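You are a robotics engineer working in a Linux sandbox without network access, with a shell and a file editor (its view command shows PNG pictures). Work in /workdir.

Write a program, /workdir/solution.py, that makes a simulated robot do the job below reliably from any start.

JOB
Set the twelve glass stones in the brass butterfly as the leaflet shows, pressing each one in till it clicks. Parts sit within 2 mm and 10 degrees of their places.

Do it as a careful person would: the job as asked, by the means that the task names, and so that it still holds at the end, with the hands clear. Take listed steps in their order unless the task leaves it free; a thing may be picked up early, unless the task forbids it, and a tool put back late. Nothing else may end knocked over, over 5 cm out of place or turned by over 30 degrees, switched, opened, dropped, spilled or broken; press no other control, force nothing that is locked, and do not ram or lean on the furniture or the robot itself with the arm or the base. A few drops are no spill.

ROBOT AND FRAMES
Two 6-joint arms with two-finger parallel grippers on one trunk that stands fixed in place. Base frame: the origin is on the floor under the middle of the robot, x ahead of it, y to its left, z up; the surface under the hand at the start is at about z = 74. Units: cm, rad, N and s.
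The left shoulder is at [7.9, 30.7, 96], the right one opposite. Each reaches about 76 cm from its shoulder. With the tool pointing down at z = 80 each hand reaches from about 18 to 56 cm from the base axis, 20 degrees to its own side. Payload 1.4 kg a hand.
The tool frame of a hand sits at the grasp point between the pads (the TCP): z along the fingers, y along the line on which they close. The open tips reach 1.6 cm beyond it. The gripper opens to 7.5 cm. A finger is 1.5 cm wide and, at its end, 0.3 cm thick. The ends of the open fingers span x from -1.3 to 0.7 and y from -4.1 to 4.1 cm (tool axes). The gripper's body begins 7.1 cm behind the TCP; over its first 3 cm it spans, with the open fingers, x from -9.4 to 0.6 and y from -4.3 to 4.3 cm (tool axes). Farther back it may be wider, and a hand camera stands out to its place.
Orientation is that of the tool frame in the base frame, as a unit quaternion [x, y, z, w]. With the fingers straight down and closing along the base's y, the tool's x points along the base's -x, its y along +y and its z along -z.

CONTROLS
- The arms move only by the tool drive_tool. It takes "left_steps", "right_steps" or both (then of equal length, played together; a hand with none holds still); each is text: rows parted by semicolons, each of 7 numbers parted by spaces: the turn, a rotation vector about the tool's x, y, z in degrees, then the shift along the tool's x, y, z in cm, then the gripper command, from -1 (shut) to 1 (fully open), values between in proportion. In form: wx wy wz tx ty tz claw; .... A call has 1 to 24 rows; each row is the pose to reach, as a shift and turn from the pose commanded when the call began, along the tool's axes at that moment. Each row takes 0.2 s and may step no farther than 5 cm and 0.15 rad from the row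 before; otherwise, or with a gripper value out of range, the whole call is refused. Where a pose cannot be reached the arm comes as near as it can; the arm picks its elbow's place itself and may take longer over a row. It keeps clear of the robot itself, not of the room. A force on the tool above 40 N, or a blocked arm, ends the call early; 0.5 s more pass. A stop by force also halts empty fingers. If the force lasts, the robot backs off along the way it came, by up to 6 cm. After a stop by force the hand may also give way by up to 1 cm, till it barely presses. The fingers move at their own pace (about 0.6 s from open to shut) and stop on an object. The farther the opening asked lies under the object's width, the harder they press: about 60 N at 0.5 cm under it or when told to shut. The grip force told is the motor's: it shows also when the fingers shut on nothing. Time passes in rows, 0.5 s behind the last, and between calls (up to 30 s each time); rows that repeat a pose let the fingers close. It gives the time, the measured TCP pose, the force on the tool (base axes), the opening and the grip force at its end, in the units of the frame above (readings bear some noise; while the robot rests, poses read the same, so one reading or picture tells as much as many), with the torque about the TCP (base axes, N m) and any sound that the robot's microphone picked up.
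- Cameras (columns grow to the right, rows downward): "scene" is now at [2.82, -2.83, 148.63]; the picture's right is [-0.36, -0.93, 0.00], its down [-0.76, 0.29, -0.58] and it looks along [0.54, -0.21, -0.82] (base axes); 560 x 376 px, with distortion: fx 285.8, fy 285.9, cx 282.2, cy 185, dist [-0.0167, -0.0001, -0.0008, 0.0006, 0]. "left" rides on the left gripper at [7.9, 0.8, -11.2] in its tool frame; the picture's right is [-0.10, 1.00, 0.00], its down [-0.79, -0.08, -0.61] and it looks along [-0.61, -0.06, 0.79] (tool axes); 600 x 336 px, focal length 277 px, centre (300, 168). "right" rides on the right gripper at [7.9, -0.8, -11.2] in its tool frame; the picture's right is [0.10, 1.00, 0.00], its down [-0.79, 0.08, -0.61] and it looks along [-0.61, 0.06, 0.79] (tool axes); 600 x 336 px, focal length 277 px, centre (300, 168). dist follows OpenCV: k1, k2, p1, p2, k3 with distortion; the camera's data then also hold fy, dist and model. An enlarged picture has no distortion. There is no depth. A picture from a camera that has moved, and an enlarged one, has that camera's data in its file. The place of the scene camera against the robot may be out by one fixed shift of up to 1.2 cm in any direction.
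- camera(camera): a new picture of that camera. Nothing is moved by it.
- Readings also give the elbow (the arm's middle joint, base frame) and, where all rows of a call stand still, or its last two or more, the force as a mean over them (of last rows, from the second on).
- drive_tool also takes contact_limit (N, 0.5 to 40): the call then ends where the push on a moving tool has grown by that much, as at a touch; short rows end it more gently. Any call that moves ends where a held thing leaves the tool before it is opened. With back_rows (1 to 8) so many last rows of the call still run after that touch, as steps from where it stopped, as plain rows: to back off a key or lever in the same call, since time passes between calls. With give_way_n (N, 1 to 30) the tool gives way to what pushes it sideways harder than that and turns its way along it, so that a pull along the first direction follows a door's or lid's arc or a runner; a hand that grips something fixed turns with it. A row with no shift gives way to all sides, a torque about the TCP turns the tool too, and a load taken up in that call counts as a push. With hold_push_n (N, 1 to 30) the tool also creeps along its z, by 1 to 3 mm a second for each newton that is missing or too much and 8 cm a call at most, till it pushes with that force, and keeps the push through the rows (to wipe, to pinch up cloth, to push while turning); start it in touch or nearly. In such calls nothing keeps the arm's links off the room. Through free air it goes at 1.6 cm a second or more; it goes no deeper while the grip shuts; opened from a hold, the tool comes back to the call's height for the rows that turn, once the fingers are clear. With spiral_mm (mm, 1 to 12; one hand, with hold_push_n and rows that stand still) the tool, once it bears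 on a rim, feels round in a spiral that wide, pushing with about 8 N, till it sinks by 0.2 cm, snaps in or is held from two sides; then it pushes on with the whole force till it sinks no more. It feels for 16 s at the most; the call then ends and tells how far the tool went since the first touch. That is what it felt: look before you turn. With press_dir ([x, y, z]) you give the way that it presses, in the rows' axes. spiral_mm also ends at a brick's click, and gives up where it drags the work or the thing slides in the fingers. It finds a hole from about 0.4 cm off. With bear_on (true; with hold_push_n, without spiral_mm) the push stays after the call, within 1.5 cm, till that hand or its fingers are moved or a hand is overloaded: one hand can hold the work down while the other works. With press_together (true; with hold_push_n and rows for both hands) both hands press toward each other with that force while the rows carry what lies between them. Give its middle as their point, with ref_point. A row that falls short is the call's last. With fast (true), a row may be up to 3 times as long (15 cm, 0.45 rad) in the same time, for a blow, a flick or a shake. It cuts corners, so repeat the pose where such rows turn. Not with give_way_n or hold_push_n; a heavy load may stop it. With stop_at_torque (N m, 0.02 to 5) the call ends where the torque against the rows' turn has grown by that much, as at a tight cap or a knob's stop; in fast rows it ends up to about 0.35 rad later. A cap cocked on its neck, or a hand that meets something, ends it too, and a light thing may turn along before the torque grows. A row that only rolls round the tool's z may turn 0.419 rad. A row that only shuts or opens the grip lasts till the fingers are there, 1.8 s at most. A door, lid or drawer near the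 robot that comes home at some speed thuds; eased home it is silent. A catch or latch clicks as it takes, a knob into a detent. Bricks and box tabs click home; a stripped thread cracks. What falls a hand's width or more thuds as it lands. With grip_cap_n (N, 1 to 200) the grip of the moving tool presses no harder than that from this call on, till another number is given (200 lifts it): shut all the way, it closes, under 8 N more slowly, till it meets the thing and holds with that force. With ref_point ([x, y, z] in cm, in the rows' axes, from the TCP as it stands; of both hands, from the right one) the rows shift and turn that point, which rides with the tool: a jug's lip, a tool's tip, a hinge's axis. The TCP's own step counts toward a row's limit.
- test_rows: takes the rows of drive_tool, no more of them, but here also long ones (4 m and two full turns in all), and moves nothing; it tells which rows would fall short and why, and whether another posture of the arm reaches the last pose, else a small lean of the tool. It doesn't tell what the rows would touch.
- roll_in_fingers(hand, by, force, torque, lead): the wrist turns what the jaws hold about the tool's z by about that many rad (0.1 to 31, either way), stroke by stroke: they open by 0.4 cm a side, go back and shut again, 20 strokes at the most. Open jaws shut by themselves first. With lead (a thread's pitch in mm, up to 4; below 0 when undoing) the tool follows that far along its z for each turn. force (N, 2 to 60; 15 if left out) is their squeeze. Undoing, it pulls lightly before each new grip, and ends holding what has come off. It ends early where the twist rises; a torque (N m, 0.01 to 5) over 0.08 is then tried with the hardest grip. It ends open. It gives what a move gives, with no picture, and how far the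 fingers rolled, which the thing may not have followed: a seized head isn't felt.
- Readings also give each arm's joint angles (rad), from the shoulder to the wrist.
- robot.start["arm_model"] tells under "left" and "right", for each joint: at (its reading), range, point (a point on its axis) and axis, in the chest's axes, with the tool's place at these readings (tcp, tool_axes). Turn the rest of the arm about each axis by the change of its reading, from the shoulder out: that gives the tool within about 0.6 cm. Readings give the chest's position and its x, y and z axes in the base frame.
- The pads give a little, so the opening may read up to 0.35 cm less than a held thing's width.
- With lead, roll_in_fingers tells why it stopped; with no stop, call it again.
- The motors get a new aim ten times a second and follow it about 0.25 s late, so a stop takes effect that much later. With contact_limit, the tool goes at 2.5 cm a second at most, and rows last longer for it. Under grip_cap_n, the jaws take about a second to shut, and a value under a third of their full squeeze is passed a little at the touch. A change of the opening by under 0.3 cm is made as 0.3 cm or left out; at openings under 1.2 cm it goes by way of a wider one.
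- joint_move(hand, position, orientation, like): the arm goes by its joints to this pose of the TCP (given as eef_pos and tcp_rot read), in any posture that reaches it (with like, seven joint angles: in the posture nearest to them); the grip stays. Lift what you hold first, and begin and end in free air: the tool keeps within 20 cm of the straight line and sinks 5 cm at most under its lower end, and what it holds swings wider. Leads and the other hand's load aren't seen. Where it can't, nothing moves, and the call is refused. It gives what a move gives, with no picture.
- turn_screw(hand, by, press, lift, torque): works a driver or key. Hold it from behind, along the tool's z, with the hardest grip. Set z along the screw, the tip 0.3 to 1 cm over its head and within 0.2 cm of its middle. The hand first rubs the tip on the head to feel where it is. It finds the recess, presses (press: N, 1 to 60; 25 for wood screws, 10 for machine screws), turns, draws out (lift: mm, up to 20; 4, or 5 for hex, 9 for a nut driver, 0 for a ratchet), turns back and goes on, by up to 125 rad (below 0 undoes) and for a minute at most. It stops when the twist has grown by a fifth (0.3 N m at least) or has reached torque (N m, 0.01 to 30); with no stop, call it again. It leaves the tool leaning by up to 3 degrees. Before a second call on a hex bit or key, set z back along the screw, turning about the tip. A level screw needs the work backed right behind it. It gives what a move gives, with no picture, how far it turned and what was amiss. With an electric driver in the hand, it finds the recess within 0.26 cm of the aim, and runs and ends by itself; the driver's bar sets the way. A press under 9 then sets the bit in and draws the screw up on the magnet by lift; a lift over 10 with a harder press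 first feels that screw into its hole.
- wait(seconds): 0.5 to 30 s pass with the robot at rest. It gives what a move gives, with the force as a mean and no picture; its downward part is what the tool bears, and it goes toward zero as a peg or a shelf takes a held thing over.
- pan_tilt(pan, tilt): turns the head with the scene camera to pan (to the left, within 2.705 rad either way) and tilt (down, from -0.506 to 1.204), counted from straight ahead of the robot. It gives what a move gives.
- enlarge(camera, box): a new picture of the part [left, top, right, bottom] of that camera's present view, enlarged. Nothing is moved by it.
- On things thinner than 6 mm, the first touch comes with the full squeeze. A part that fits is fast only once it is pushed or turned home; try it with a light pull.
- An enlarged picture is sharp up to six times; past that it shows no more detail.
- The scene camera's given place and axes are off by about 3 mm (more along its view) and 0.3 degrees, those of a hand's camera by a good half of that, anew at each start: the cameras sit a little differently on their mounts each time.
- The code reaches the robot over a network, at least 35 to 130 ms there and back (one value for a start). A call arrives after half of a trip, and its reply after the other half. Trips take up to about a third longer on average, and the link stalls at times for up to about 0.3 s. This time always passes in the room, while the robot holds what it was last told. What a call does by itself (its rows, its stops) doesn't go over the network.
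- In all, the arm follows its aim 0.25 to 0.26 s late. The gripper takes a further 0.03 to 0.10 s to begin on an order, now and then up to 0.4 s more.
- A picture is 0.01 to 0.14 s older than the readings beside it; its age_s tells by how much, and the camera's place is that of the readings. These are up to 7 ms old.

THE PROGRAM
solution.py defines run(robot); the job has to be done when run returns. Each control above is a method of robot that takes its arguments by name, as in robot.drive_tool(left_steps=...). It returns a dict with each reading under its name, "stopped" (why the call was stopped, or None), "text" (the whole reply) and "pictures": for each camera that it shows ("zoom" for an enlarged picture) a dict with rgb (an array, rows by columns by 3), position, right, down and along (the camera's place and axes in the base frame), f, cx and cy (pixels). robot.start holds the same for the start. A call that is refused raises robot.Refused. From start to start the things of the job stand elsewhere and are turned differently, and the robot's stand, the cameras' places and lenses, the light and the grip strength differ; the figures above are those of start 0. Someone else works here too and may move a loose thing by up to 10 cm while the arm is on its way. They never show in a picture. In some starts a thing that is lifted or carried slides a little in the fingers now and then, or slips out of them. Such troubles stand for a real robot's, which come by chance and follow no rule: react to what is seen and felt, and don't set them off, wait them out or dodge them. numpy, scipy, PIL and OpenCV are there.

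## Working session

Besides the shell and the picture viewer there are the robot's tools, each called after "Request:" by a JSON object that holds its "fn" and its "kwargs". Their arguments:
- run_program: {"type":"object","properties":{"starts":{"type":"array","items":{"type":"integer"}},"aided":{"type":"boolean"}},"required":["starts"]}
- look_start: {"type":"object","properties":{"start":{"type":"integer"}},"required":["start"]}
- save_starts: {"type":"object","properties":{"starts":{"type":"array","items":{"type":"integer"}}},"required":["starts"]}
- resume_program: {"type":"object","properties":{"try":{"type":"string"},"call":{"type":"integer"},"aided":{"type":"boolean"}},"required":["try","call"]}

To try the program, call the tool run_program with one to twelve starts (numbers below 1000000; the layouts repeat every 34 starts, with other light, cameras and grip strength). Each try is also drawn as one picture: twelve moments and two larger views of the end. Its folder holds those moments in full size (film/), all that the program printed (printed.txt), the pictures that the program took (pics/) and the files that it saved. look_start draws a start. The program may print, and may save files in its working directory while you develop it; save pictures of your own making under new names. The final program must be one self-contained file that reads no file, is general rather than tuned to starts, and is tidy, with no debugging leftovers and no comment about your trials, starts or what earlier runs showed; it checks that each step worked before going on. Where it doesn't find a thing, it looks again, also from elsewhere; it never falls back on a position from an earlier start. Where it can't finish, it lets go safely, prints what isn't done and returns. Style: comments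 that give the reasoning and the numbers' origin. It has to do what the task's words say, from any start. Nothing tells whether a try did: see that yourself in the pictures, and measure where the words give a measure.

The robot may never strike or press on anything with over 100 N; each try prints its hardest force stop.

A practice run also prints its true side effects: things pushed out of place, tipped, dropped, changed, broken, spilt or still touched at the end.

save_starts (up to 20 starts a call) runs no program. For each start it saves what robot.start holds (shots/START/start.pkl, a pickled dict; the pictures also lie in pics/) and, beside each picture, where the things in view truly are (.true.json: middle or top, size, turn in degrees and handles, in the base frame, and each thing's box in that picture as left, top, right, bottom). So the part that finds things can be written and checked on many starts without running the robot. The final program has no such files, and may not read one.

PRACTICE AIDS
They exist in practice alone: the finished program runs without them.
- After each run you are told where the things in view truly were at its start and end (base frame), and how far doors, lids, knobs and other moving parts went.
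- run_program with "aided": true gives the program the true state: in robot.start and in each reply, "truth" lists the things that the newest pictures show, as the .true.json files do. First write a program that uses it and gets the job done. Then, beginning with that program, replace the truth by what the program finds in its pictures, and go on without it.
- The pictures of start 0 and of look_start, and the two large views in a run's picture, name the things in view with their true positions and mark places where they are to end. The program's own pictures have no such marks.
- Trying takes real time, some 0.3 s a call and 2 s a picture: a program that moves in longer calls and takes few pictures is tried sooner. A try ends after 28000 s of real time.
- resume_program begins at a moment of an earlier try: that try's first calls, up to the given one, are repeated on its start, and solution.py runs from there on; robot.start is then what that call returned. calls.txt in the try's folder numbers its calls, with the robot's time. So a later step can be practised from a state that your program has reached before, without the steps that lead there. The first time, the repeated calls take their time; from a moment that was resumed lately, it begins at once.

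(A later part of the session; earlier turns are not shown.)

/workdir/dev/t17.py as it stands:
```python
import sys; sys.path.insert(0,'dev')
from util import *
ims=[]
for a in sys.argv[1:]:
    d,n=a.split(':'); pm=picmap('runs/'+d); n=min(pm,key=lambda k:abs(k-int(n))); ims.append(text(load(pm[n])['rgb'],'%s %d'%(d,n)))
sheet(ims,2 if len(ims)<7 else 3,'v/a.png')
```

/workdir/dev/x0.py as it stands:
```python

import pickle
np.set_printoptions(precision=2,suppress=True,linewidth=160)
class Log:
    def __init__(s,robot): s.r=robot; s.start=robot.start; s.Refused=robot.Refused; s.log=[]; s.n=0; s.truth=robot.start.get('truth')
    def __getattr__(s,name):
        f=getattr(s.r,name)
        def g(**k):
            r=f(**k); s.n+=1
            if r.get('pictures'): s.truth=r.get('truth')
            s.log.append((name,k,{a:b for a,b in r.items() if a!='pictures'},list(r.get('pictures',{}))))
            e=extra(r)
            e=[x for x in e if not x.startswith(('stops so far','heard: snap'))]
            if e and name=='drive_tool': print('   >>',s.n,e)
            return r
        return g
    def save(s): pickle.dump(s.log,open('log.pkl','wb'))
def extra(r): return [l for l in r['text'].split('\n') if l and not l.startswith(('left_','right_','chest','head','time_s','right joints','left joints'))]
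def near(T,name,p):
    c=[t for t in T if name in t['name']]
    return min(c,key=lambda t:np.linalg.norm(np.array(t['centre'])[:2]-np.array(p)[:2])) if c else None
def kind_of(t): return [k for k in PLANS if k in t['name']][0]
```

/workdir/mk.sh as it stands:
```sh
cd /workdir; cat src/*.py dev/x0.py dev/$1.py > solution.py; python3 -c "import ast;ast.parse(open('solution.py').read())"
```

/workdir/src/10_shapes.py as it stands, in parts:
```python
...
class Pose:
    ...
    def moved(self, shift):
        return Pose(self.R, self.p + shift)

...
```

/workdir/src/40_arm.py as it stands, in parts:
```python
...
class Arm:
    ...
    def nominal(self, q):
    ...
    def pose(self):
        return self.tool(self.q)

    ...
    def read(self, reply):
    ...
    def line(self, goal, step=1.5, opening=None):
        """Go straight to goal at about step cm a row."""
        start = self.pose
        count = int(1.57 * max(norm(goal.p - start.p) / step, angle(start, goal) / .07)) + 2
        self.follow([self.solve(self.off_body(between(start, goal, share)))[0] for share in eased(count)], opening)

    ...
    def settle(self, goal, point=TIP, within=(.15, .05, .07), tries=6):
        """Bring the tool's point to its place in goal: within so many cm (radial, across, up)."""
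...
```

Request:
{"fn": "run_program", "kwargs": {"starts": [3,27,19,5], "aided": true}}

```text
start 3: the program ran to its end; ended at 769 s after 493 calls; force stops 0; side effects: none; picture: runs/017_start3/film.png
truly, at the start (base frame, cm): brass butterfly middle [46.0, -6.2, 74.3], turned 178.0 degrees; oval purple stone middle [21.4, 1.5, 75.5], turned 34.0 degrees; long black stone middle [47.6, -12.9, 74.6], turned 2.0 degrees; large round blue stone middle [30.4, 13.7, 74.7], turned -49.0 degrees; large round blue stone middle [23.2, -17.0, 75.5], turned -75.0 degrees; square pink stone middle [50.2, -11.6, 75.3], turned -27.0 degrees; square pink stone middle [38.8, -2.2, 75.0], turned -58.0 degrees; medium round red stone middle [33.7, -19.6, 74.7], turned 81.0 degrees; medium round red stone middle [36.2, -15.3, 75.0], turned 85.0 degrees; six-sided green stone middle [47.3, 6.7, 74.7], turned -64.0 degrees; small round white stone middle [37.8, 5.7, 74.7], turned -164.0 degrees; small round white stone middle [47.8, -24.5, 74.7], turned 154.0 degrees; daisy figure middle [34.7, 22.5, 77.1], turned -90.0 degrees; cream candle middle [40.7, 22.5, 77.9], turned -90.0 degrees; brass candle holder middle [28.7, 22.5, 75.6], turned -90.0 degrees; fir figure middle [34.7, 27.8, 77.5], turned -90.0 degrees
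truly, at the end (base frame, cm): brass butterfly middle [45.5, -6.4, 74.3], turned 178.0 degrees; oval purple stone middle [45.4, -8.5, 75.0], turned -2.0 degrees; long black stone middle [45.6, -3.5, 75.0], turned 177.0 degrees; large round blue stone middle [40.1, -9.3, 75.0], turned -92.0 degrees; large round blue stone middle [50.5, -9.8, 75.0], turned -115.0 degrees; square pink stone middle [54.5, -12.9, 75.1], turned -92.0 degrees; square pink stone middle [35.9, -12.1, 75.1], turned -93.0 degrees; medium round red stone middle [54.7, -9.1, 75.0], turned 65.0 degrees; medium round red stone middle [36.1, -8.3, 75.0], turned 65.0 degrees; six-sided green stone middle [50.0, -2.9, 75.0], turned -63.0 degrees; six-sided green stone middle [41.2, -2.6, 75.0], turned -63.0 degrees; small round white stone middle [52.5, 0.1, 75.0], turned 177.0 degrees; small round white stone middle [39.0, 0.6, 75.0], turned -160.0 degrees; pink mailer left front ear middle [21.5, -57.8, 74.1], turned to -0.0 degrees (shut 90.0, open 0.0); pink mailer left wall top middle [29.7, -53.0, 74.1], turned to -0.0 degrees (shut 90.0, open 0.0); pink mailer left outer wall middle [29.7, -56.5, 74.1], turned to -0.0 degrees (shut 90.0, open 0.0)
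truly, parts that move: pink mailer left outer wall turns from 90 (shut) to 0 (open) degrees: -0 at the start, -0 to -0 on the way, -0 at the end; pink mailer left wall top turns from 90 (shut) to 0 (open) degrees: -0 at the start, -0 to -0 on the way, -0 at the end; pink mailer left inner wall turns from 90 (shut) to 0 (open) degrees: -0 at the start, -0 to -0 on the way, -0 at the end; pink mailer front wall turns from 90 (shut) to 0 (open) degrees: 0 at the start, 0 to 0 on the way, 0 at the end; pink mailer left front ear turns from 90 (shut) to 0 (open) degrees: -0 at the start, -0 to -0 on the way, -0 at the end; pink mailer left lid wing turns from 90 (shut) to 0 (open) degrees: 0 at the start, 0 to 0 on the way, 0 at the end; pink mailer left back ear turns from 90 (shut) to 0 (open) degrees: 0 at the start, 0 to 0 on the way, 0 at the end
80   grasp cost 13.2 lean -32 q [0.16 0.58 2.39 0.66 0.33 0.56] width 2.2
#383   again [ 0.04 -0.02 -0.03] tilt 31 score 1.08 colour 0.98
#389   width 2.10 [-0.28 -0.05  0.01]
#391   held [-0.08 -0.03 -0.05] rot [-3.  0. -2.] score 1.07
#391   no seating inf
#392   put down at [ 46.  -32.   74.2] lean -36 tilt 25 cost 2.4
#403  found green [ 46.36 -31.73  74.02] tilt 1 score 1.48 rival 1.12 TRUE [ 46.2 -30.6  74.7] 0
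#404   grasp cost 0.0 lean 12 q [-0.02  0.72  1.73  0.51  0.12 -0.4 ] width 2.2
#407   again [-0.05 -0.19 -0.04] tilt 1 score 1.26 colour 0.98
#409   width 2.04 [-0.11  0.06 -0.08]
#411   held [ 0.05 -0.   -0.09] rot [ 0.  0. -0.] score 1.50
#411   seating cost 0.0 lean 13 q [ 0.65  0.83  1.46  0.65  0.1  -0.27]
#416   held [0. 0. 0.] rot [0. 0. 0.] score 1.04
#416   sight 727 [-0.11  0.05 -0.  ] [ 0.2 -0.1  0.4]
#423    press 10 False [2.6, 1.1, 12.7] [-0.18 -0.12  0.08]
#424    press 16 True [2.0, 0.9, 19.7] [-0.24 -0.17 -0.13]
#425   attempt 0 clicked True
#428 == bezel 10 white
#431  found white [37.99  4.95 74.06] tilt 1 score 1.25 rival 0.92 TRUE [37.8  5.7 74.7] 0
#432   grasp cost 0.1 lean 24 q [0.83 0.8  1.61 0.32 0.04 0.03] width 1.4
#435   again [ 0.06 -0.06 -0.  ] tilt 0 score 1.14 colour 0.96
#437   width 1.26 [-0.01 -0.06 -0.02]
#439   held [0.01 0.02 0.09] rot [-0.  0. -1.] score 1.59
#439   seating cost 0.1 lean 25 q [0.56 1.06 1.05 0.61 0.01 0.09]
#443   held [0. 0. 0.] rot [0. 0. 0.] score 1.32
#443   sight 311 [ 0.14 -0.08  0.1 ] [ 0.2 -0.1 -0.3]
#447    press 10 False [-5.5, -3.4, 10.7] [-0.25 -0.11 -0.22]
#448    press 16 True [0.1, -0.3, 16.9] [-0.37 -0.2  -0.46]
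#449   attempt 0 clicked True
#452 == bezel 11 white
#455  found white [ 48.06 -25.82  74.01] tilt 1 score 1.22 rival 0.98 TRUE [ 47.8 -24.5  74.7] 0
#456   grasp cost 0.0 lean 16 q [0.11 0.73 1.72 0.42 0.03 0.05] width 1.4
#459   again [ 0.02  0.05 -0.12] tilt 0 score 1.16 colour 0.97
#462   width 1.26 [0.21 0.03 0.05]
#464   held [-0.    0.01  0.07] rot [ 0.  1. -1.] score 1.78
#464   seating cost 0.0 lean 18 q [ 0.73  0.77  1.58  0.49  0.09 -0.12]
#469   held [0. 0. 0.] rot [0. 0. 0.] score 1.68
#469   sight 556 [-0.15  0.02  0.04] [0.4 0.  0.2]
#474    press 10 False [0.3, 1.0, 12.4] [-0.15 -0.26 -0.17]
#475    press 16 True [1.9, 2.4, 17.0] [-0.18 -0.31 -0.35]
#476   attempt 0 clicked True
#483 butterfly 0.67 870 [45.77 -7.22 73.53] 177.29590557065575
#493 off home None
All twelve stones are set.
.
.
.
.
.
.
.
.
.
.
.
.
END done 12 calls 493 real 795 cpu 94

start 27: the program ran to its end; ended at 1721 s after 1076 calls; force stops 0; side effects: none; picture: runs/017_start27/film.png
truly, at the start (base frame, cm): brass butterfly middle [58.1, 4.8, 74.3], turned -84.0 degrees; oval purple stone middle [36.3, 4.3, 75.5], turned 155.0 degrees; long black stone middle [47.9, -1.5, 74.7], turned 164.0 degrees; large round blue stone middle [31.9, -8.7, 74.7], turned -131.0 degrees; large round blue stone middle [46.1, 25.3, 74.7], turned -22.0 degrees; square pink stone middle [53.8, -12.4, 74.7], turned -159.0 degrees; square pink stone middle [36.0, 24.8, 74.7], turned 107.0 degrees; medium round red stone middle [59.5, 19.7, 74.7], turned 76.0 degrees; medium round red stone middle [31.0, 10.0, 74.7], turned -165.0 degrees; six-sided green stone middle [47.2, 2.0, 74.7], turned -32.0 degrees; six-sided green stone middle [60.7, -16.2, 74.7], turned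 -98.0 degrees; small round white stone middle [63.7, -6.1, 75.0], turned -66.0 degrees; small round white stone middle [37.1, -11.5, 75.5], turned 7.0 degrees; bracelet box middle [49.7, -29.5, 74.9], turned -4.0 degrees; beige bead board middle [39.7, 2.0, 74.4], turned -90.0 degrees; brass candle holder middle [43.7, 32.5, 75.6], turned -90.0 degrees
truly, at the end (base frame, cm): brass butterfly middle [57.6, 2.7, 74.3], turned -87.0 degrees; oval purple stone middle [59.8, 2.8, 75.0], turned -87.0 degrees; long black stone middle [54.8, 2.5, 75.0], turned -86.0 degrees; large round blue stone middle [61.1, -2.4, 75.0], turned -132.0 degrees; large round blue stone middle [60.5, 8.0, 75.0], turned -41.0 degrees; square pink stone middle [63.3, 12.3, 75.1], turned -87.0 degrees; square pink stone middle [64.3, -6.3, 75.1], turned 93.0 degrees; medium round red stone middle [59.5, 12.1, 75.0], turned -132.0 degrees; medium round red stone middle [60.5, -6.5, 75.0], turned -110.0 degrees; six-sided green stone middle [53.8, 6.8, 75.0], turned -87.0 degrees; six-sided green stone middle [54.3, -1.9, 75.0], turned -87.0 degrees; small round white stone middle [51.3, -4.5, 75.0], turned 138.0 degrees; small round white stone middle [50.5, 9.1, 75.0], turned 48.0 degrees; pink mailer front wall middle [36.4, -58.0, 74.1], turned to 0.0 degrees (shut 90.0, open 0.0); pink mailer left front ear middle [36.5, -47.8, 74.1], turned to -0.0 degrees (shut 90.0, open 0.0); pink mailer right front ear middle [36.5, -68.3, 74.1], turned to -0.0 degrees (shut 90.0, open 0.0)
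truly, parts that move: pink mailer left front ear turns from 90 (shut) to 0 (open) degrees: -0 at the start, -0 to -0 on the way, -0 at the end; pink mailer front wall turns from 90 (shut) to 0 (open) degrees: 0 at the start, 0 to 0 on the way, 0 at the end; pink mailer right front ear turns from 90 (shut) to 0 (open) degrees: -0 at the start, -0 to -0 on the way, -0 at the end; pink mailer left inner wall turns from 90 (shut) to 0 (open) degrees: -0 at the start, -0 to -0 on the way, -0 at the end; pink mailer left wall top turns from 90 (shut) to 0 (open) degrees: -0 at the start, -0 to -0 on the way, -0 at the end
-0. -0.  0.] score 1.40
#925   seating cost 0.1 lean 29 q [ 0.53  0.93  1.34  0.37 -0.02  0.02]
#930   held [0. 0. 0.] rot [0. 0. 0.] score 0.88
#930   sight 716 [-0.17 -0.07 -0.03] [-0.  -0.1 -0.1]
#937    press 10 False [1.6, 1.1, 13.4] [-0.13 -0.23 -0.08]
#938    press 16 True [1.0, 1.2, 17.1] [-0.4  -0.31 -0.34]
#939   attempt 0 clicked True
#942 == bezel 10 white
#949  found white [ 36.8  -11.32  75.13] tilt 1 score 1.28 rival 0.91 TRUE [ 37.1 -11.7  75.5] 0
#950   grasp cost 0.0 lean 16 q [-0.95  1.04  1.08  0.69  0.01 -0.04] width 1.4
#953   again [ 0.03  0.1  -0.18] tilt 1 score 1.33 colour 0.96
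#961   width 1.24 [-0.05 -0.01 -0.13]
#963   held [-0.18 -0.02 -0.03] rot [0. 1. 1.] score 1.47
#963   no seating inf
#964   put down at [40.    8.   74.78] lean 16 tilt 2 cost 0.7
#974  found white [39.89  8.03 75.07] tilt 1 score 1.27 rival 0.80 TRUE [40.1  7.5 75.5] 0
#975   grasp cost 0.0 lean 16 q [-0.59  0.63  1.85  0.32 -0.02  0.07] width 1.4
#978   again [-0.06  0.04 -0.09] tilt 1 score 1.18 colour 0.86
#986   width 1.24 [ 0.1   0.05 -0.08]
#988   held [-0.13 -0.02  0.13] rot [-0.  0. -0.] score 1.72
#988   seating cost 0.0 lean 17 q [-0.47  0.87  1.39  0.53  0.04 -0.14]
#993   held [0. 0. 0.] rot [0. 0. 0.] score 1.25
#993   sight 485 [ 0.04 -0.09  0.01] [ 0.  -0.1  0.1]
#1000    press 10 True [-1.3, 0.4, 12.6] [-0.21  0.05 -0.35]
#1001   attempt 0 clicked True
#1004 == bezel 11 white
#1010  found white [ 47.9  -19.88  74.08] tilt 2 score 1.22 rival 1.04 TRUE [ 48.3 -20.1  74.7] 0
#1011   grasp cost 0.0 lean 16 q [ 0.23  0.76  1.66  0.44  0.03 -0.06] width 1.4
#1014   again [-0.02  0.06  0.05] tilt 1 score 1.27 colour 1.00
#1016   width 1.24 [-0.04 -0.06 -0.08]
#1018   held [ 0.02  0.   -0.04] rot [ 0. -1.  1.] score 1.76
#1018   seating cost 0.0 lean 17 q [ 0.51  0.96  1.22  0.67  0.03 -0.06]
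#1022   held [0. 0. 0.] rot [0. 0. 0.] score 1.48
#1022   sight 546 [-0.05  0.02 -0.02] [-0.  -0.   0.3]
#1029    press 10 False [-1.3, 0.7, 11.3] [-0.12 -0.24  0.02]
#1030    press 16 True [-0.7, -1.3, 16.6] [-0.21 -0.3  -0.15]
#1031   attempt 0 clicked True
#1038 butterfly 0.66 833 [56.39  1.33 73.68] -92.4504741346181
#1048 off home [-1.6  -3.76 -0.  ]
#1048  drag by green right cost 0.9
#1053   sight 630 [-0.07  0.07  0.02] [-0.  -0.1  0.1]
#1058   width 2.56 of 2.61
#1066 butterfly 0.67 820 [57.51  2.97 73.68] -86.92556359991843
#1076 off home [-0.48 -2.12 -0.  ]
All twelve stones are set.
.
.
.
.
.
.
.
.
.
.
.
.
END done 12 calls 1076 real 1575 cpu 208

start 19: the program ran to its end; ended at 9020 s after 7068 calls; force stops 0; side effects: fly board tipped; fly board on the floor; picture: runs/017_start19/film.png
truly, at the start (base frame, cm): brass butterfly middle [55.3, -4.3, 74.3], turned 7.0 degrees; oval purple stone middle [45.2, -3.9, 75.4], turned -91.0 degrees; long black stone middle [53.4, -22.1, 74.7], turned 104.0 degrees; large round blue stone middle [32.9, 10.3, 74.7], turned -172.0 degrees; large round blue stone middle [32.0, 1.4, 75.5], turned -6.0 degrees; square pink stone middle [25.9, -8.4, 74.7], turned 110.0 degrees; square pink stone middle [36.6, -26.9, 75.5], turned -67.0 degrees; medium round red stone middle [43.5, 8.6, 74.7], turned 30.0 degrees; medium round red stone middle [42.1, -22.2, 74.7], turned -60.0 degrees; six-sided green stone middle [59.3, -15.5, 74.7], turned -116.0 degrees; six-sided green stone middle [50.9, -28.8, 74.7], turned 109.0 degrees; small round white stone middle [36.5, -44.3, 74.7], turned -63.0 degrees; small round white stone middle [51.4, -8.4, 75.0], turned 130.0 degrees; brass candle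 holder middle [38.7, 17.5, 75.6], turned -90.0 degrees; daisy figure middle [44.7, 17.5, 77.1], turned -90.0 degrees; beige bead board middle [34.7, -13.0, 74.4], turned -90.0 degrees
truly, at the end (base frame, cm): brass butterfly middle [55.8, -7.2, 74.3], turned 5.0 degrees; oval purple stone middle [55.6, -5.0, 75.0], turned 5.0 degrees; long black stone middle [56.1, -10.0, 75.0], turned -174.0 degrees; large round blue stone middle [60.7, -3.6, 75.0], turned 140.0 degrees; large round blue stone middle [50.4, -4.5, 75.0], turned -40.0 degrees; square pink stone middle [35.9, -9.3, 74.7], turned 133.0 degrees; square pink stone middle [46.0, -1.9, 75.1], turned -86.0 degrees; medium round red stone middle [64.9, -4.0, 75.0], turned 73.0 degrees; medium round red stone middle [46.3, -5.7, 75.0], turned -85.0 degrees; six-sided green stone middle [51.8, -11.2, 75.0], turned 126.0 degrees; pink mailer left front ear middle [31.5, -62.8, 74.1], turned to -0.0 degrees (shut 90.0, open 0.0); pink mailer left inner wall middle [39.7, -54.6, 74.1], turned to -0.0 degrees (shut 90.0, open 0.0); pink mailer left wall top middle [39.7, -58.0, 74.1], turned to -0.0 degrees (shut 90.0, open 0.0); pink mailer front wall middle [31.4, -73.0, 74.1], turned to 0.0 degrees (shut 90.0, open 0.0); pink mailer left outer wall middle [39.7, -61.5, 74.1], turned to -0.0 degrees (shut 90.0, open 0.0); pink mailer middle [39.7, -73.0, 74.1], turned -90.0 degrees
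truly, parts that move: pink mailer left inner wall turns from 90 (shut) to 0 (open) degrees: -0 at the start, -0 to -0 on the way, -0 at the end; pink mailer left wall top turns from 90 (shut) to 0 (open) degrees: -0 at the start, -0 to -0 on the way, -0 at the end; pink mailer left outer wall turns from 90 (shut) to 0 (open) degrees: -0 at the start, -0 to -0 on the way, -0 at the end; pink mailer left front ear turns from 90 (shut) to 0 (open) degrees: -0 at the start, -0 to -0 on the way, -0 at the end; pink mailer front wall turns from 90 (shut) to 0 (open) degrees: 0 at the start, 0 to 0 on the way, 0 at the end
.44 -0.36 73.81] tilt 60 score 0.17 rival 0.40 TRUE [ 14.1 -15.3   5.3] 90
Looking afresh: the white stone is not where it was seen.
#6816 butterfly 0.69 878 [ 55.48 -18.49  73.08] 9.525622861087673
#6826   stone pink [36.5  -8.83] 0.97
#6851   stone white [49.33 15.  ] 0.27
#6855  found white [50.19 15.14 73.88] tilt 71 score 0.35 rival 0.40 TRUE [ 49.1 -26.6  75. ] 0
#6865  found white [48.86 14.1  73.54] tilt 72 score 0.19 rival 0.40 TRUE [ 49.1 -26.6  75. ] 0
#6870  found white [49.33 14.33 74.77] tilt 135 score 0.26 rival 0.40 TRUE [ 49.1 -26.6  75. ] 0
Looking afresh: the white stone is not where it was seen.
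#6875 butterfly 0.69 877 [ 55.48 -18.49  73.08] 9.528898172776271
#6885   stone pink [36.5  -8.83] 0.97
#6911   stone white [49.33 15.  ] 0.27
#6915  found white [50.29 15.11 73.79] tilt 31 score 0.28 rival 0.40 TRUE [ 49.1 -26.6  75. ] 0
#6922  found white [48.06 13.73 73.84] tilt 3 score 0.18 rival 0.40 TRUE [ 49.1 -26.6  75. ] 0
Looking afresh: the white stone is not where it was seen.
#6927 butterfly 0.69 879 [ 55.48 -18.49  73.08] 9.528277543036944
#6937   stone pink [36.5  -8.83] 0.97
#6948   stone white [31.33 15.17] 0.22
#6951  found white [31.55 15.93 73.32] tilt 46 score 0.22 rival 0.40 TRUE [ 14.1 -15.3   5.3] 90
#6954  found white [33.33 15.41 73.6 ] tilt 1 score 0.14 rival 0.40 TRUE [ 14.1 -15.3   5.3] 90
Looking afresh: the white stone is not where it was seen.
#6958 butterfly 0.69 879 [ 55.48 -18.49  73.08] 9.52582650940659
#6968   stone pink [36.5  -8.83] 0.97
#6991   stone white [49.33 15.  ] 0.28
#6995  found white [50.05 15.44 74.77] tilt 70 score 0.41 rival 0.40 TRUE [ 49.1 -26.6  75. ] 0
#7001  found white [49.25 14.1  73.69] tilt 132 score 0.27 rival 0.40 TRUE [ 49.1 -26.6  75. ] 0
#7010  found white [46.53 12.02 73.74] tilt 71 score 0.19 rival 0.40 TRUE [ 49.1 -26.6  75. ] 0
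#7016  found white [47.53 15.07 73.47] tilt 22 score 0.33 rival 0.40 TRUE [ 49.1 -26.6  75. ] 0
Looking afresh: the white stone is not where it was seen.
#7021 butterfly 0.69 879 [ 55.48 -18.5   73.08] 9.529399990464986
#7031   stone pink [36.5  -8.83] 0.97
#7032 off home [ -0.65 -14.53  -0.  ]
#7032  drag by black right cost 0.2
#7037   sight 733 [-0.09  0.04 -0.02] [-0.4 -0.1 -0. ]
#7046   width 3.81 of 3.84
#7056 butterfly 0.7 847 [56.59 -6.88 73.08] 5.114477307589315
#7066   stone pink [36.5  -8.83] 0.97
#7067 off home [ 0.45 -2.92 -0.  ]
Not done: stones not set: pink, green, white.
.
.
.
.
.
.
.
.
.
.
.
.
END done 9 calls 7067 real 8582 cpu 1458

start 5: the program ran to its end; ended at 1046 s after 668 calls; force stops 0; side effects: none; picture: runs/017_start5/film.png
truly, at the start (base frame, cm): brass butterfly middle [55.5, 3.8, 74.3], turned -105.0 degrees; oval purple stone middle [61.6, -7.2, 75.1], turned -135.0 degrees; long black stone middle [57.9, -15.5, 74.7], turned 158.0 degrees; large round blue stone middle [27.3, -24.6, 75.1], turned -169.0 degrees; large round blue stone middle [53.2, -8.7, 74.7], turned -64.0 degrees; square pink stone middle [25.6, -16.4, 74.7], turned -101.0 degrees; square pink stone middle [31.5, 23.9, 74.7], turned 22.0 degrees; medium round red stone middle [27.7, -11.5, 75.0], turned 133.0 degrees; medium round red stone middle [45.7, -3.7, 74.9], turned -167.0 degrees; six-sided green stone middle [40.0, 14.5, 74.7], turned 55.0 degrees; six-sided green stone middle [27.7, -3.7, 75.1], turned 145.0 degrees; small round white stone middle [46.1, -15.0, 74.7], turned 22.0 degrees; small round white stone middle [53.9, -15.0, 74.7], turned -88.0 degrees; brass candle holder middle [38.7, 22.5, 75.6], turned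 -90.0 degrees; daisy figure middle [44.7, 22.5, 77.1], turned -90.0 degrees; brass candle holder middle [38.7, 27.8, 75.6], turned -90.0 degrees
truly, at the end (base frame, cm): brass butterfly middle [53.6, 2.6, 74.3], turned -103.0 degrees; oval purple stone middle [55.7, 2.1, 75.0], turned -103.0 degrees; long black stone middle [50.8, 3.2, 75.0], turned 76.0 degrees; large round blue stone middle [55.5, -3.2, 75.0], turned 10.0 degrees; large round blue stone middle [57.8, 7.0, 75.0], turned -58.0 degrees; square pink stone middle [57.5, -7.8, 75.1], turned 168.0 degrees; square pink stone middle [61.6, 10.3, 75.1], turned 77.0 degrees; medium round red stone middle [53.8, -7.0, 75.0], turned 122.0 degrees; medium round red stone middle [57.9, 11.1, 75.0], turned -147.0 degrees; six-sided green stone middle [51.0, 7.7, 75.0], turned 17.0 degrees; six-sided green stone middle [49.0, -0.9, 75.0], turned 17.0 degrees; small round white stone middle [48.5, 10.7, 75.0], turned 54.0 degrees; small round white stone middle [45.5, -2.5, 75.0], turned -80.0 degrees; pink mailer left front ear middle [31.5, -57.8, 74.1], turned to -0.0 degrees (shut 90.0, open 0.0); pink mailer front wall middle [31.4, -68.0, 74.1], turned to 0.0 degrees (shut 90.0, open 0.0); pink mailer left wall top middle [39.7, -53.0, 74.1], turned to -0.0 degrees (shut 90.0, open 0.0)
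truly, parts that move: pink mailer left outer wall turns from 90 (shut) to 0 (open) degrees: -0 at the start, -0 to -0 on the way, -0 at the end; pink mailer left inner wall turns from 90 (shut) to 0 (open) degrees: -0 at the start, -0 to -0 on the way, -0 at the end; pink mailer left front ear turns from 90 (shut) to 0 (open) degrees: -0 at the start, -0 to -0 on the way, -0 at the end; pink mailer front wall turns from 90 (shut) to 0 (open) degrees: 0 at the start, 0 to 0 on the way, 0 at the end; pink mailer left wall top turns from 90 (shut) to 0 (open) degrees: -0 at the start, -0 to -0 on the way, -0 at the end
] [-0.35  0.09 -0.14]
#514   attempt 0 clicked True
#517 == bezel 9 green
#524  found green [28.15 -3.81 74.59] tilt 1 score 1.10 rival 0.60 TRUE [27.4 -3.7 74.7] 0
#525   grasp cost 0.5 lean 16 q [ 0.87  0.57  2.    0.64  0.29 -1.72] width 2.2
#529   again [ 0.03 -0.13  0.05] tilt 0 score 1.03 colour 0.99
#535   width 2.04 [-0.01 -0.12 -0.03]
#537   held [ 0.1   0.01 -0.05] rot [-0.  1.  0.] score 1.39
#537   seating cost 0.0 lean 16 q [ 0.56  1.01  1.13  0.74 -0.    0.08]
#543   held [0. 0. 0.] rot [0. 0. 0.] score 1.16
#543   sight 815 [ 0.11 -0.32 -0.07] [ 0.1 -0.1 -0.3]
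#550    press 10 False [1.4, 1.0, 13.8] [-0.27 -0.03  0.06]
#551    press 16 True [0.0, 0.4, 17.8] [-0.33 -0.14 -0.13]
#552   attempt 0 clicked True
#555 == bezel 10 white
#558  found white [ 47.19 -15.31  74.49] tilt 2 score 1.26 rival 1.00 TRUE [ 46.1 -15.   74.7] 0
#559   grasp cost 0.1 lean 24 q [ 0.36  0.67  1.86  0.21 -0.07  0.18] width 1.4
#562   again [-0.05  0.1  -0.07] tilt 1 score 1.08 colour 0.98
#570   width 1.24 [-0.18  0.01 -0.04]
#572   held [-0.03  0.02  0.07] rot [-0.  0. -0.] score 1.58
#572   seating cost 0.1 lean 25 q [ 0.74  1.04  1.08  0.6   0.09 -0.16]
#577   held [0. 0. 0.] rot [0. 0. 0.] score 1.12
#577   sight 603 [-0.16  0.19  0.03] [ 0.2 -0.1  0.2]
#584    press 10 False [-2.9, -2.1, 10.4] [-0.18 -0.4  -0.2 ]
#585    press 16 True [1.8, 0.8, 17.7] [-0.32 -0.44 -0.42]
#586   attempt 0 clicked True
#589 == bezel 11 white
#592  found white [ 54.95 -15.37  74.55] tilt 1 score 1.33 rival 0.86 TRUE [ 53.9 -15.   74.7] 0
#593   grasp cost 0.0 lean 16 q [ 0.3   1.02  1.16  0.7  -0.01  0.08] width 1.4
#596   again [-0.03  0.08 -0.1 ] tilt 1 score 1.07 colour 1.00
#604   width 1.24 [ 0.03 -0.1   0.02]
#606   held [-0.06  0.02  0.11] rot [ 0.  1. -0.] score 1.73
#606   seating cost 0.0 lean 17 q [0.55 0.82 1.48 0.55 0.01 0.02]
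#610   held [0. 0. 0.] rot [0. 0. 0.] score 1.33
#610   sight 663 [ 0.07 -0.2  -0.1 ] [-0.  -0.1  0.5]
#617    press 10 False [2.7, 1.5, 12.0] [-0.04 -0.14 -0.1 ]
#618    press 16 True [3.1, 2.1, 15.7] [-0.12 -0.21 -0.29]
#619   attempt 0 clicked True
#626 butterfly 0.58 695 [53.15  1.01 74.13] -91.42336385816033
#636 off home [-3.27 -2.7  -0.  ]
#636  drag by green right cost 0.9
#641   sight 813 [ 0.02  0.07 -0.03] [ 0.  -0.1  0. ]
#650   width 2.58 of 2.61
#658 butterfly 0.57 696 [54.43  2.54 74.13] -102.85391657806504
#668 off home [-1.98 -1.17 -0.  ]
All twelve stones are set.
.
.
.
.
.
.
.
.
.
.
.
.
END done 12 calls 668 real 1018 cpu 123
```

```bash
cd /workdir; grep -an 'afresh\|>>\|attempt [1-9]\|clicked False\|no seating\|put down\|clearing\|span\|drag\|off home\|Traceback\|== bezel' runs/017_start19/printed.txt | cut -c1-150 | head -90
```

```text
14:#16 == bezel 0 black
15:#16 span 66.1 -> 61.5 [ -1. -12.   0.] turn 0 ['purple', 'black', 'green']
22:#42   put down at [36.   -4.   74.17] lean 16 tilt 0 cost 0.4
28:#61   put down at [ 46.   -34.    73.39] lean 16 tilt 1 cost 0.5
34:#84   put down at [ 36.   -12.    74.19] lean 24 tilt 1 cost 1.7
35:#91  drag by black right cost 0.2
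51:#117 span 62.3 -> 60.3 [ 0. -6.  0.] turn 0 ['green']
57:#131   put down at [ 40.   -36.    73.39] lean 16 tilt 1 cost 1.8
58:#138  drag by black right cost 0.0
74:#164  clearing white
80:#178   put down at [ 36.   -18.    74.47] lean 52 tilt 33 cost 2.9
92:#222 == bezel 1 purple
103:#250 == bezel 2 blue
115:#280 == bezel 3 blue
127:#314 == bezel 4 pink
139:#346 == bezel 5 pink
145:#358   no seating inf
146:#359   put down at [36.   -4.   74.87] lean 52 tilt 92 cost 3.7
151:Looking afresh: the pink stone is no longer where it was seen.
166:#406   no seating inf
167:#407   put down at [36.  -0.  74.4] lean -36 tilt 100 cost 5.1
174:#430   no seating inf
175:#431   put down at [36.   -4.   74.85] lean 52 tilt 6 cost 0.9
189:   >> 469 ['stopped in row 4 (right hand): the arm was blocked; the commanded pose is now the measured one']
190:Looking afresh: stopped in row 4 (right hand): the arm was blocked; the commanded pose is now the measured one.
191:#470   put down at [36.   -4.   74.18] lean 36 tilt 1 cost 1.2
205:Looking afresh: the fingers did not take the pink stone squarely.
219:Looking afresh: the fingers did not take the pink stone squarely.
233:Looking afresh: the fingers did not take the pink stone squarely.
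247:Looking afresh: the fingers did not take the pink stone squarely.
260:Looking afresh: the fingers did not take the pink stone squarely.
274:Looking afresh: the fingers did not take the pink stone squarely.
288:Looking afresh: the fingers did not take the pink stone squarely.
301:Looking afresh: the fingers did not take the pink stone squarely.
315:Looking afresh: the fingers did not take the pink stone squarely.
316:#1109 == bezel 6 red
329:Looking afresh: the fingers did not take the red stone squarely.
342:Looking afresh: the fingers did not take the red stone squarely.
355:Looking afresh: the fingers did not take the red stone squarely.
368:Looking afresh: the fingers did not take the red stone squarely.
381:Looking afresh: the fingers did not take the red stone squarely.
394:Looking afresh: the fingers did not take the red stone squarely.
407:Looking afresh: the fingers did not take the red stone squarely.
420:Looking afresh: the fingers did not take the red stone squarely.
433:Looking afresh: the fingers did not take the red stone squarely.
446:Looking afresh: the fingers did not take the red stone squarely.
459:Looking afresh: the fingers did not take the red stone squarely.
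472:Looking afresh: the fingers did not take the red stone squarely.
485:Looking afresh: the fingers did not take the red stone squarely.
498:Looking afresh: the fingers did not take the red stone squarely.
499:#1593 == bezel 7 red
512:Looking afresh: the fingers did not take the red stone squarely.
525:Looking afresh: the fingers did not take the red stone squarely.
538:Looking afresh: the fingers did not take the red stone squarely.
551:Looking afresh: the fingers did not take the red stone squarely.
564:Looking afresh: the fingers did not take the red stone squarely.
577:Looking afresh: the fingers did not take the red stone squarely.
590:Looking afresh: the fingers did not take the red stone squarely.
603:Looking afresh: the fingers did not take the red stone squarely.
616:Looking afresh: the fingers did not take the red stone squarely.
629:Looking afresh: the fingers did not take the red stone squarely.
642:Looking afresh: the fingers did not take the red stone squarely.
655:Looking afresh: the fingers did not take the red stone squarely.
668:Looking afresh: the fingers did not take the red stone squarely.
681:Looking afresh: the fingers did not take the red stone squarely.
682:#2104 == bezel 8 green
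695:Looking afresh: the fingers did not take the green stone squarely.
708:Looking afresh: the fingers did not take the green stone squarely.
721:Looking afresh: the fingers did not take the green stone squarely.
734:Looking afresh: the fingers did not take the green stone squarely.
747:Looking afresh: the fingers did not take the green stone squarely.
760:Looking afresh: the fingers did not take the green stone squarely.
773:Looking afresh: the fingers did not take the green stone squarely.
786:Looking afresh: the fingers did not take the green stone squarely.
799:Looking afresh: the fingers did not take the green stone squarely.
812:Looking afresh: the fingers did not take the green stone squarely.
825:Looking afresh: the fingers did not take the green stone squarely.
838:Looking afresh: the fingers did not take the green stone squarely.
851:Looking afresh: the fingers did not take the green stone squarely.
864:Looking afresh: the fingers did not take the green stone squarely.
865:#2586 == bezel 9 green
878:Looking afresh: the fingers did not take the green stone squarely.
892:Looking afresh: the fingers did not take the green stone squarely.
905:Looking afresh: the fingers did not take the green stone squarely.
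918:Looking afresh: the fingers did not take the green stone squarely.
931:Looking afresh: the fingers did not take the green stone squarely.
944:Looking afresh: the fingers did not take the green stone squarely.
957:Looking afresh: the fingers did not take the green stone squarely.
970:Looking afresh: the fingers did not take the green stone squarely.
983:Looking afresh: the fingers did not take the green stone squarely.
```

```bash
cd /workdir && sed -n '139,235p' runs/017_start19/printed.txt | grep -av '  stone ' | cut -c1-150; python3 dev/t17.py 017_start19:454 017_start19:455 017_start19:495 017_start19:500; sed -n '462,472p' runs/017_start19/calls.txt | cut -c1-200
```

```text
#346 == bezel 5 pink
#350  found pink [26.3  -7.97 73.78] tilt 180 score 1.17 rival 0.85 TRUE [25.9 -8.4 74.7] 180
#351   grasp cost 18.1 lean -36 q [ 1.14  0.93  1.67  1.03 -0.4  -0.66] width 1.8
#354   again [ 0.04 -0.12  0.19] tilt 179 score 0.70 colour 0.70
#356   width 1.70 [-0.05 -0.16 -0.12]
#358   held [ 0.01  0.   -0.03] rot [-0.  0.  0.] score 0.94
#358   no seating inf
#359   put down at [36.   -4.   74.87] lean 52 tilt 92 cost 3.7
#371  found pink [37.6  -3.89 74.47] tilt 180 score 0.96 rival 0.64 TRUE [37.  -4.2 75.5] 180
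#372   grasp cost 20.1 lean 52 q [ 0.94  0.59  2.2  -0.13 -0.77  0.92] width 1.8
#375   again [-0.06  0.12  0.03] tilt 179 score 0.13 colour 0.19
#375  found pink [37.52 -3.77 74.51] tilt 179 score 0.13 rival 0.40 TRUE [37.  -4.2 75.5] 180
Looking afresh: the pink stone is no longer where it was seen.
#382 butterfly 0.72 941 [ 55.56 -18.42  73.08] 10.01191136489997
#396  found pink [37.49 -3.72 74.48] tilt 180 score 0.99 rival 0.69 TRUE [37.  -4.2 75.5] 180
#397   grasp cost 19.5 lean 44 q [ 0.51  0.53  2.23 -0.16  0.58 -0.7 ] width 1.8
#400   again [-0.01 -0.18 -0.05] tilt 180 score 0.57 colour 0.77
#400  found pink [37.48 -3.9  74.43] tilt 180 score 0.58 rival 0.40 TRUE [37.  -4.2 75.5] 180
#404   width 1.70 [0.1  0.07 0.11]
#406   held [ 0.07  0.   -0.03] rot [-0. -1.  0.] score 0.70
#406   no seating inf
#407   put down at [36.  -0.  74.4] lean -36 tilt 100 cost 5.1
#420  found pink [36.06  0.01 74.78] tilt 91 score 1.00 rival 0.55 TRUE [35.5 -0.4 75.7] 90
#421   grasp cost 9.6 lean -36 q [ 1.09  1.03  1.38  0.96 -0.57 -1.19] width 1.8
#425   again [ 0.03 -0.19  0.18] tilt 91 score 0.43 colour 0.46
#425  found pink [36.07 -0.17 74.89] tilt 89 score 0.50 rival 0.40 TRUE [35.5 -0.4 75.7] 90
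#428   width 1.70 [ 0.02  0.04 -0.01]
#430   held [ 0.12 -0.02 -0.08] rot [ 0.  3. -0.] score 1.18
#430   no seating inf
#431   put down at [36.   -4.   74.85] lean 52 tilt 6 cost 0.9
#443  found pink [36.08 -3.68 74.44] tilt 1 score 0.95 rival 0.50 TRUE [35.5 -4.1 75.5] 0
#444   grasp cost 0.5 lean 36 q [ 0.7   0.46  2.3  -0.24  0.04 -0.02] width 1.8
#447   again [-0.03  0.07 -0.03] tilt 1 score 0.47 colour 0.63
#447  found pink [36.13 -3.53 74.36] tilt 0 score 0.49 rival 0.40 TRUE [35.5 -4.1 75.5] 0
#452   width 1.70 [ 0.06 -0.03 -0.02]
#454   held [ 0.06  0.   -0.12] rot [-0.  0. -0.] score 0.86
#454   seating cost 0.4 lean 37 q [ 0.34  1.09  1.07  0.35 -0.08  0.14]
#458   held [0. 0. 0.] rot [0. 0. 0.] score 0.78
#458   sight 407 [ 0.01 -0.09  0.15] [-0.1 -0.1 -0.3]
#465    press 10 False [0.7, 0.7, 13.5] [-0.17 -0.13  0.07]
#466    press 16 False [-2.3, -1.1, 18.6] [-0.44 -0.17 -0.18]
#467    press 22 False [-4.5, -1.1, 23.8] [-0.79 -0.24 -0.58]
#468    press 27 False [-5.8, -2.3, 28.0] [-1.1  -0.33 -1.26]
   >> 469 ['stopped in row 4 (right hand): the arm was blocked; the commanded pose is now the measured one']
Looking afresh: stopped in row 4 (right hand): the arm was blocked; the commanded pose is now the measured one.
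#470   put down at [36.   -4.   74.18] lean 36 tilt 1 cost 1.2
#481 butterfly 0.72 938 [ 55.57 -18.44  73.08] 9.81457933450589
#532  found pink [33.03 -4.84 74.35] tilt 1 score 0.75 rival 0.46 TRUE [32.5 -5.4 75.5] 0
#533   grasp cost 0.6 lean 36 q [ 0.69  0.39  2.42 -0.27  0.19 -0.23] width 1.8
#538   again [-0.05 -0.16  0.06] tilt 1 score 0.42 colour 0.58
#538  found pink [33.04 -4.89 74.34] tilt 1 score 0.44 rival 0.40 TRUE [32.5 -5.4 75.5] 0
#546   width 0.00 [-1.24 -0.57  0.14]
Looking afresh: the fingers did not take the pink stone squarely.
#553 butterfly 0.72 938 [ 55.57 -18.45  73.08] 9.814095767260039
#604  found pink [32.98 -4.43 74.37] tilt 1 score 0.70 rival 0.44 TRUE [32.4 -5.1 75.5] 0
#605   grasp cost 1.1 lean 36 q [ 0.93  0.61  1.96  0.56 -0.61  1.53] width 1.8
#610   again [ 0.02 -0.34  0.08] tilt 6 score 0.23 colour 0.43
#610  found pink [33.12 -4.85 74.45] tilt 1 score 0.34 rival 0.40 TRUE [32.4 -5.1 75.5] 0
#618   width 0.00 [-1.32 -0.62  0.31]
Looking afresh: the fingers did not take the pink stone squarely.
#625 butterfly 0.72 937 [ 55.57 -18.44  73.08] 9.81547352984959
#676  found pink [33.04 -4.75 74.35] tilt 1 score 0.73 rival 0.44 TRUE [32.5 -5.3 75.5] 0
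#677   grasp cost 0.6 lean 36 q [ 0.69  0.39  2.42 -0.27  0.18 -0.22] width 1.8
#682   again [-0.05 -0.22  0.07] tilt 1 score 0.44 colour 0.62
#682  found pink [33.09 -4.84 74.34] tilt 1 score 0.48 rival 0.40 TRUE [32.5 -5.3 75.5] 0
#690   width 0.00 [-1.39 -0.74 -0.  ]
Looking afresh: the fingers did not take the pink stone squarely.
#697 butterfly 0.72 939 [ 55.57 -18.44  73.08] 9.814782618728078
462 721.2 s drive_tool
463 722.5 s drive_tool
464 727.7 s drive_tool
465 729.1 s drive_tool
466 730.5 s drive_tool
467 731.9 s drive_tool
468 733.3 s drive_tool
469 735.2 s drive_tool
470 735.5 s test_rows
471 737.1 s drive_tool
472 741.1 s drive_tool
```

View /workdir/v/a.png

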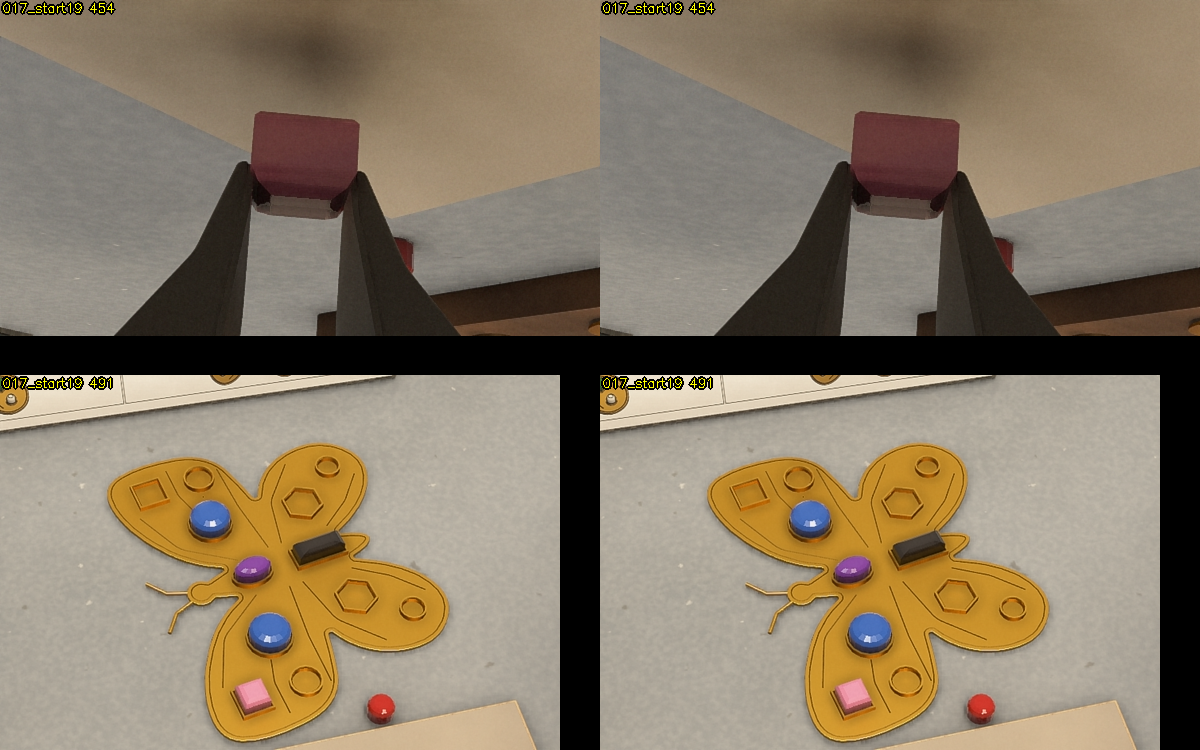

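```bash
cd /workdir && cp runs/017_start19/film.png v/a.png; cat > dev/x8.py <<'E'
def run(robot):
    global ROBOT
    ROBOT=robot=Log(robot)
    s=robot.start
    print(s['text'][:600]); print(s['right_eef_pos'],s['right_force'])
    robot.start=dict(s,pictures=robot.camera(camera='right')['pictures'])
    a=Arm(robot,'right'); a.opening=0
    here=a.nominal(a.q); q0=a.q.copy()
    a.read(robot.joint_move(hand='right',position=here.p.tolist(),orientation=Rotation.from_matrix(here.R).as_quat().tolist(),like=s['right_joint angles']))
    print('after jm',a.reply['text'][:300],a.pose.p-here.p,a.reply['right_force'],a.reply['time_s']-s['time_s'],a.width)
    g=a.pose.moved(Z*5); a.line(g); print('up',a.pose.p-g.p, (a.q-a.aim).round(3)*100); print(a.settle(g),a.pose.p-g.p,(a.q-a.aim).round(3)*100)
    g=a.pose.moved([-15,0,0]); a.line(g); print('back',a.pose.p-g.p,(a.q-a.aim).round(3)*100); print(a.settle(g),a.pose.p-g.p)
E
sh mk.sh x8; grep -ah 'press .* True' runs/01[2-7]*/printed.txt | awk '{print $3}' | sort | uniq -c; for d in runs/01[1-7]*; do echo $d $(grep -ah 'press .* True' $d/printed.txt | awk '{print $3}' | tr '\n' ' ') F $(grep -ac 'clicked False' $d/printed.txt); done
```

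```text
     26 10
     74 16
      1 22
runs/011_start1 F 0
runs/011_start20 F 0
runs/011_start22 F 0
runs/011_start7 F 0
runs/012_start0 F 0
runs/012_start10 F 0
runs/012_start13 F 0
runs/012_start16 F 0
runs/012_start19 F 0
runs/012_start26 F 0
runs/012_start27 F 0
runs/012_start3 F 0
runs/012_start5 F 0
runs/012_start6 F 0
runs/012_start8 F 0
runs/012_start9 F 0
runs/013_start4 10 16 16 16 10 10 16 16 16 16 16 F 3
runs/014_start0 F 0
runs/014_start16 F 0
runs/014_start26 F 0
runs/015_start0 16 10 16 16 16 10 10 16 16 16 16 16 F 0
runs/015_start27 16 10 16 16 16 16 10 16 16 16 16 F 0
runs/015_start3 16 16 16 16 16 10 16 16 10 10 16 F 0
runs/015_start9 10 10 16 16 16 10 10 10 16 16 22 F 0
runs/016_start3 F 0
runs/016_start37 F 0
runs/017_start19 16 10 16 16 16 16 16 16 16 F 0
runs/017_start27 10 16 16 16 16 16 16 16 16 16 10 16 F 0
runs/017_start3 10 10 16 16 16 10 10 16 10 16 16 16 F 0
runs/017_start5 10 16 16 16 10 16 16 16 16 16 16 16 F 0
```

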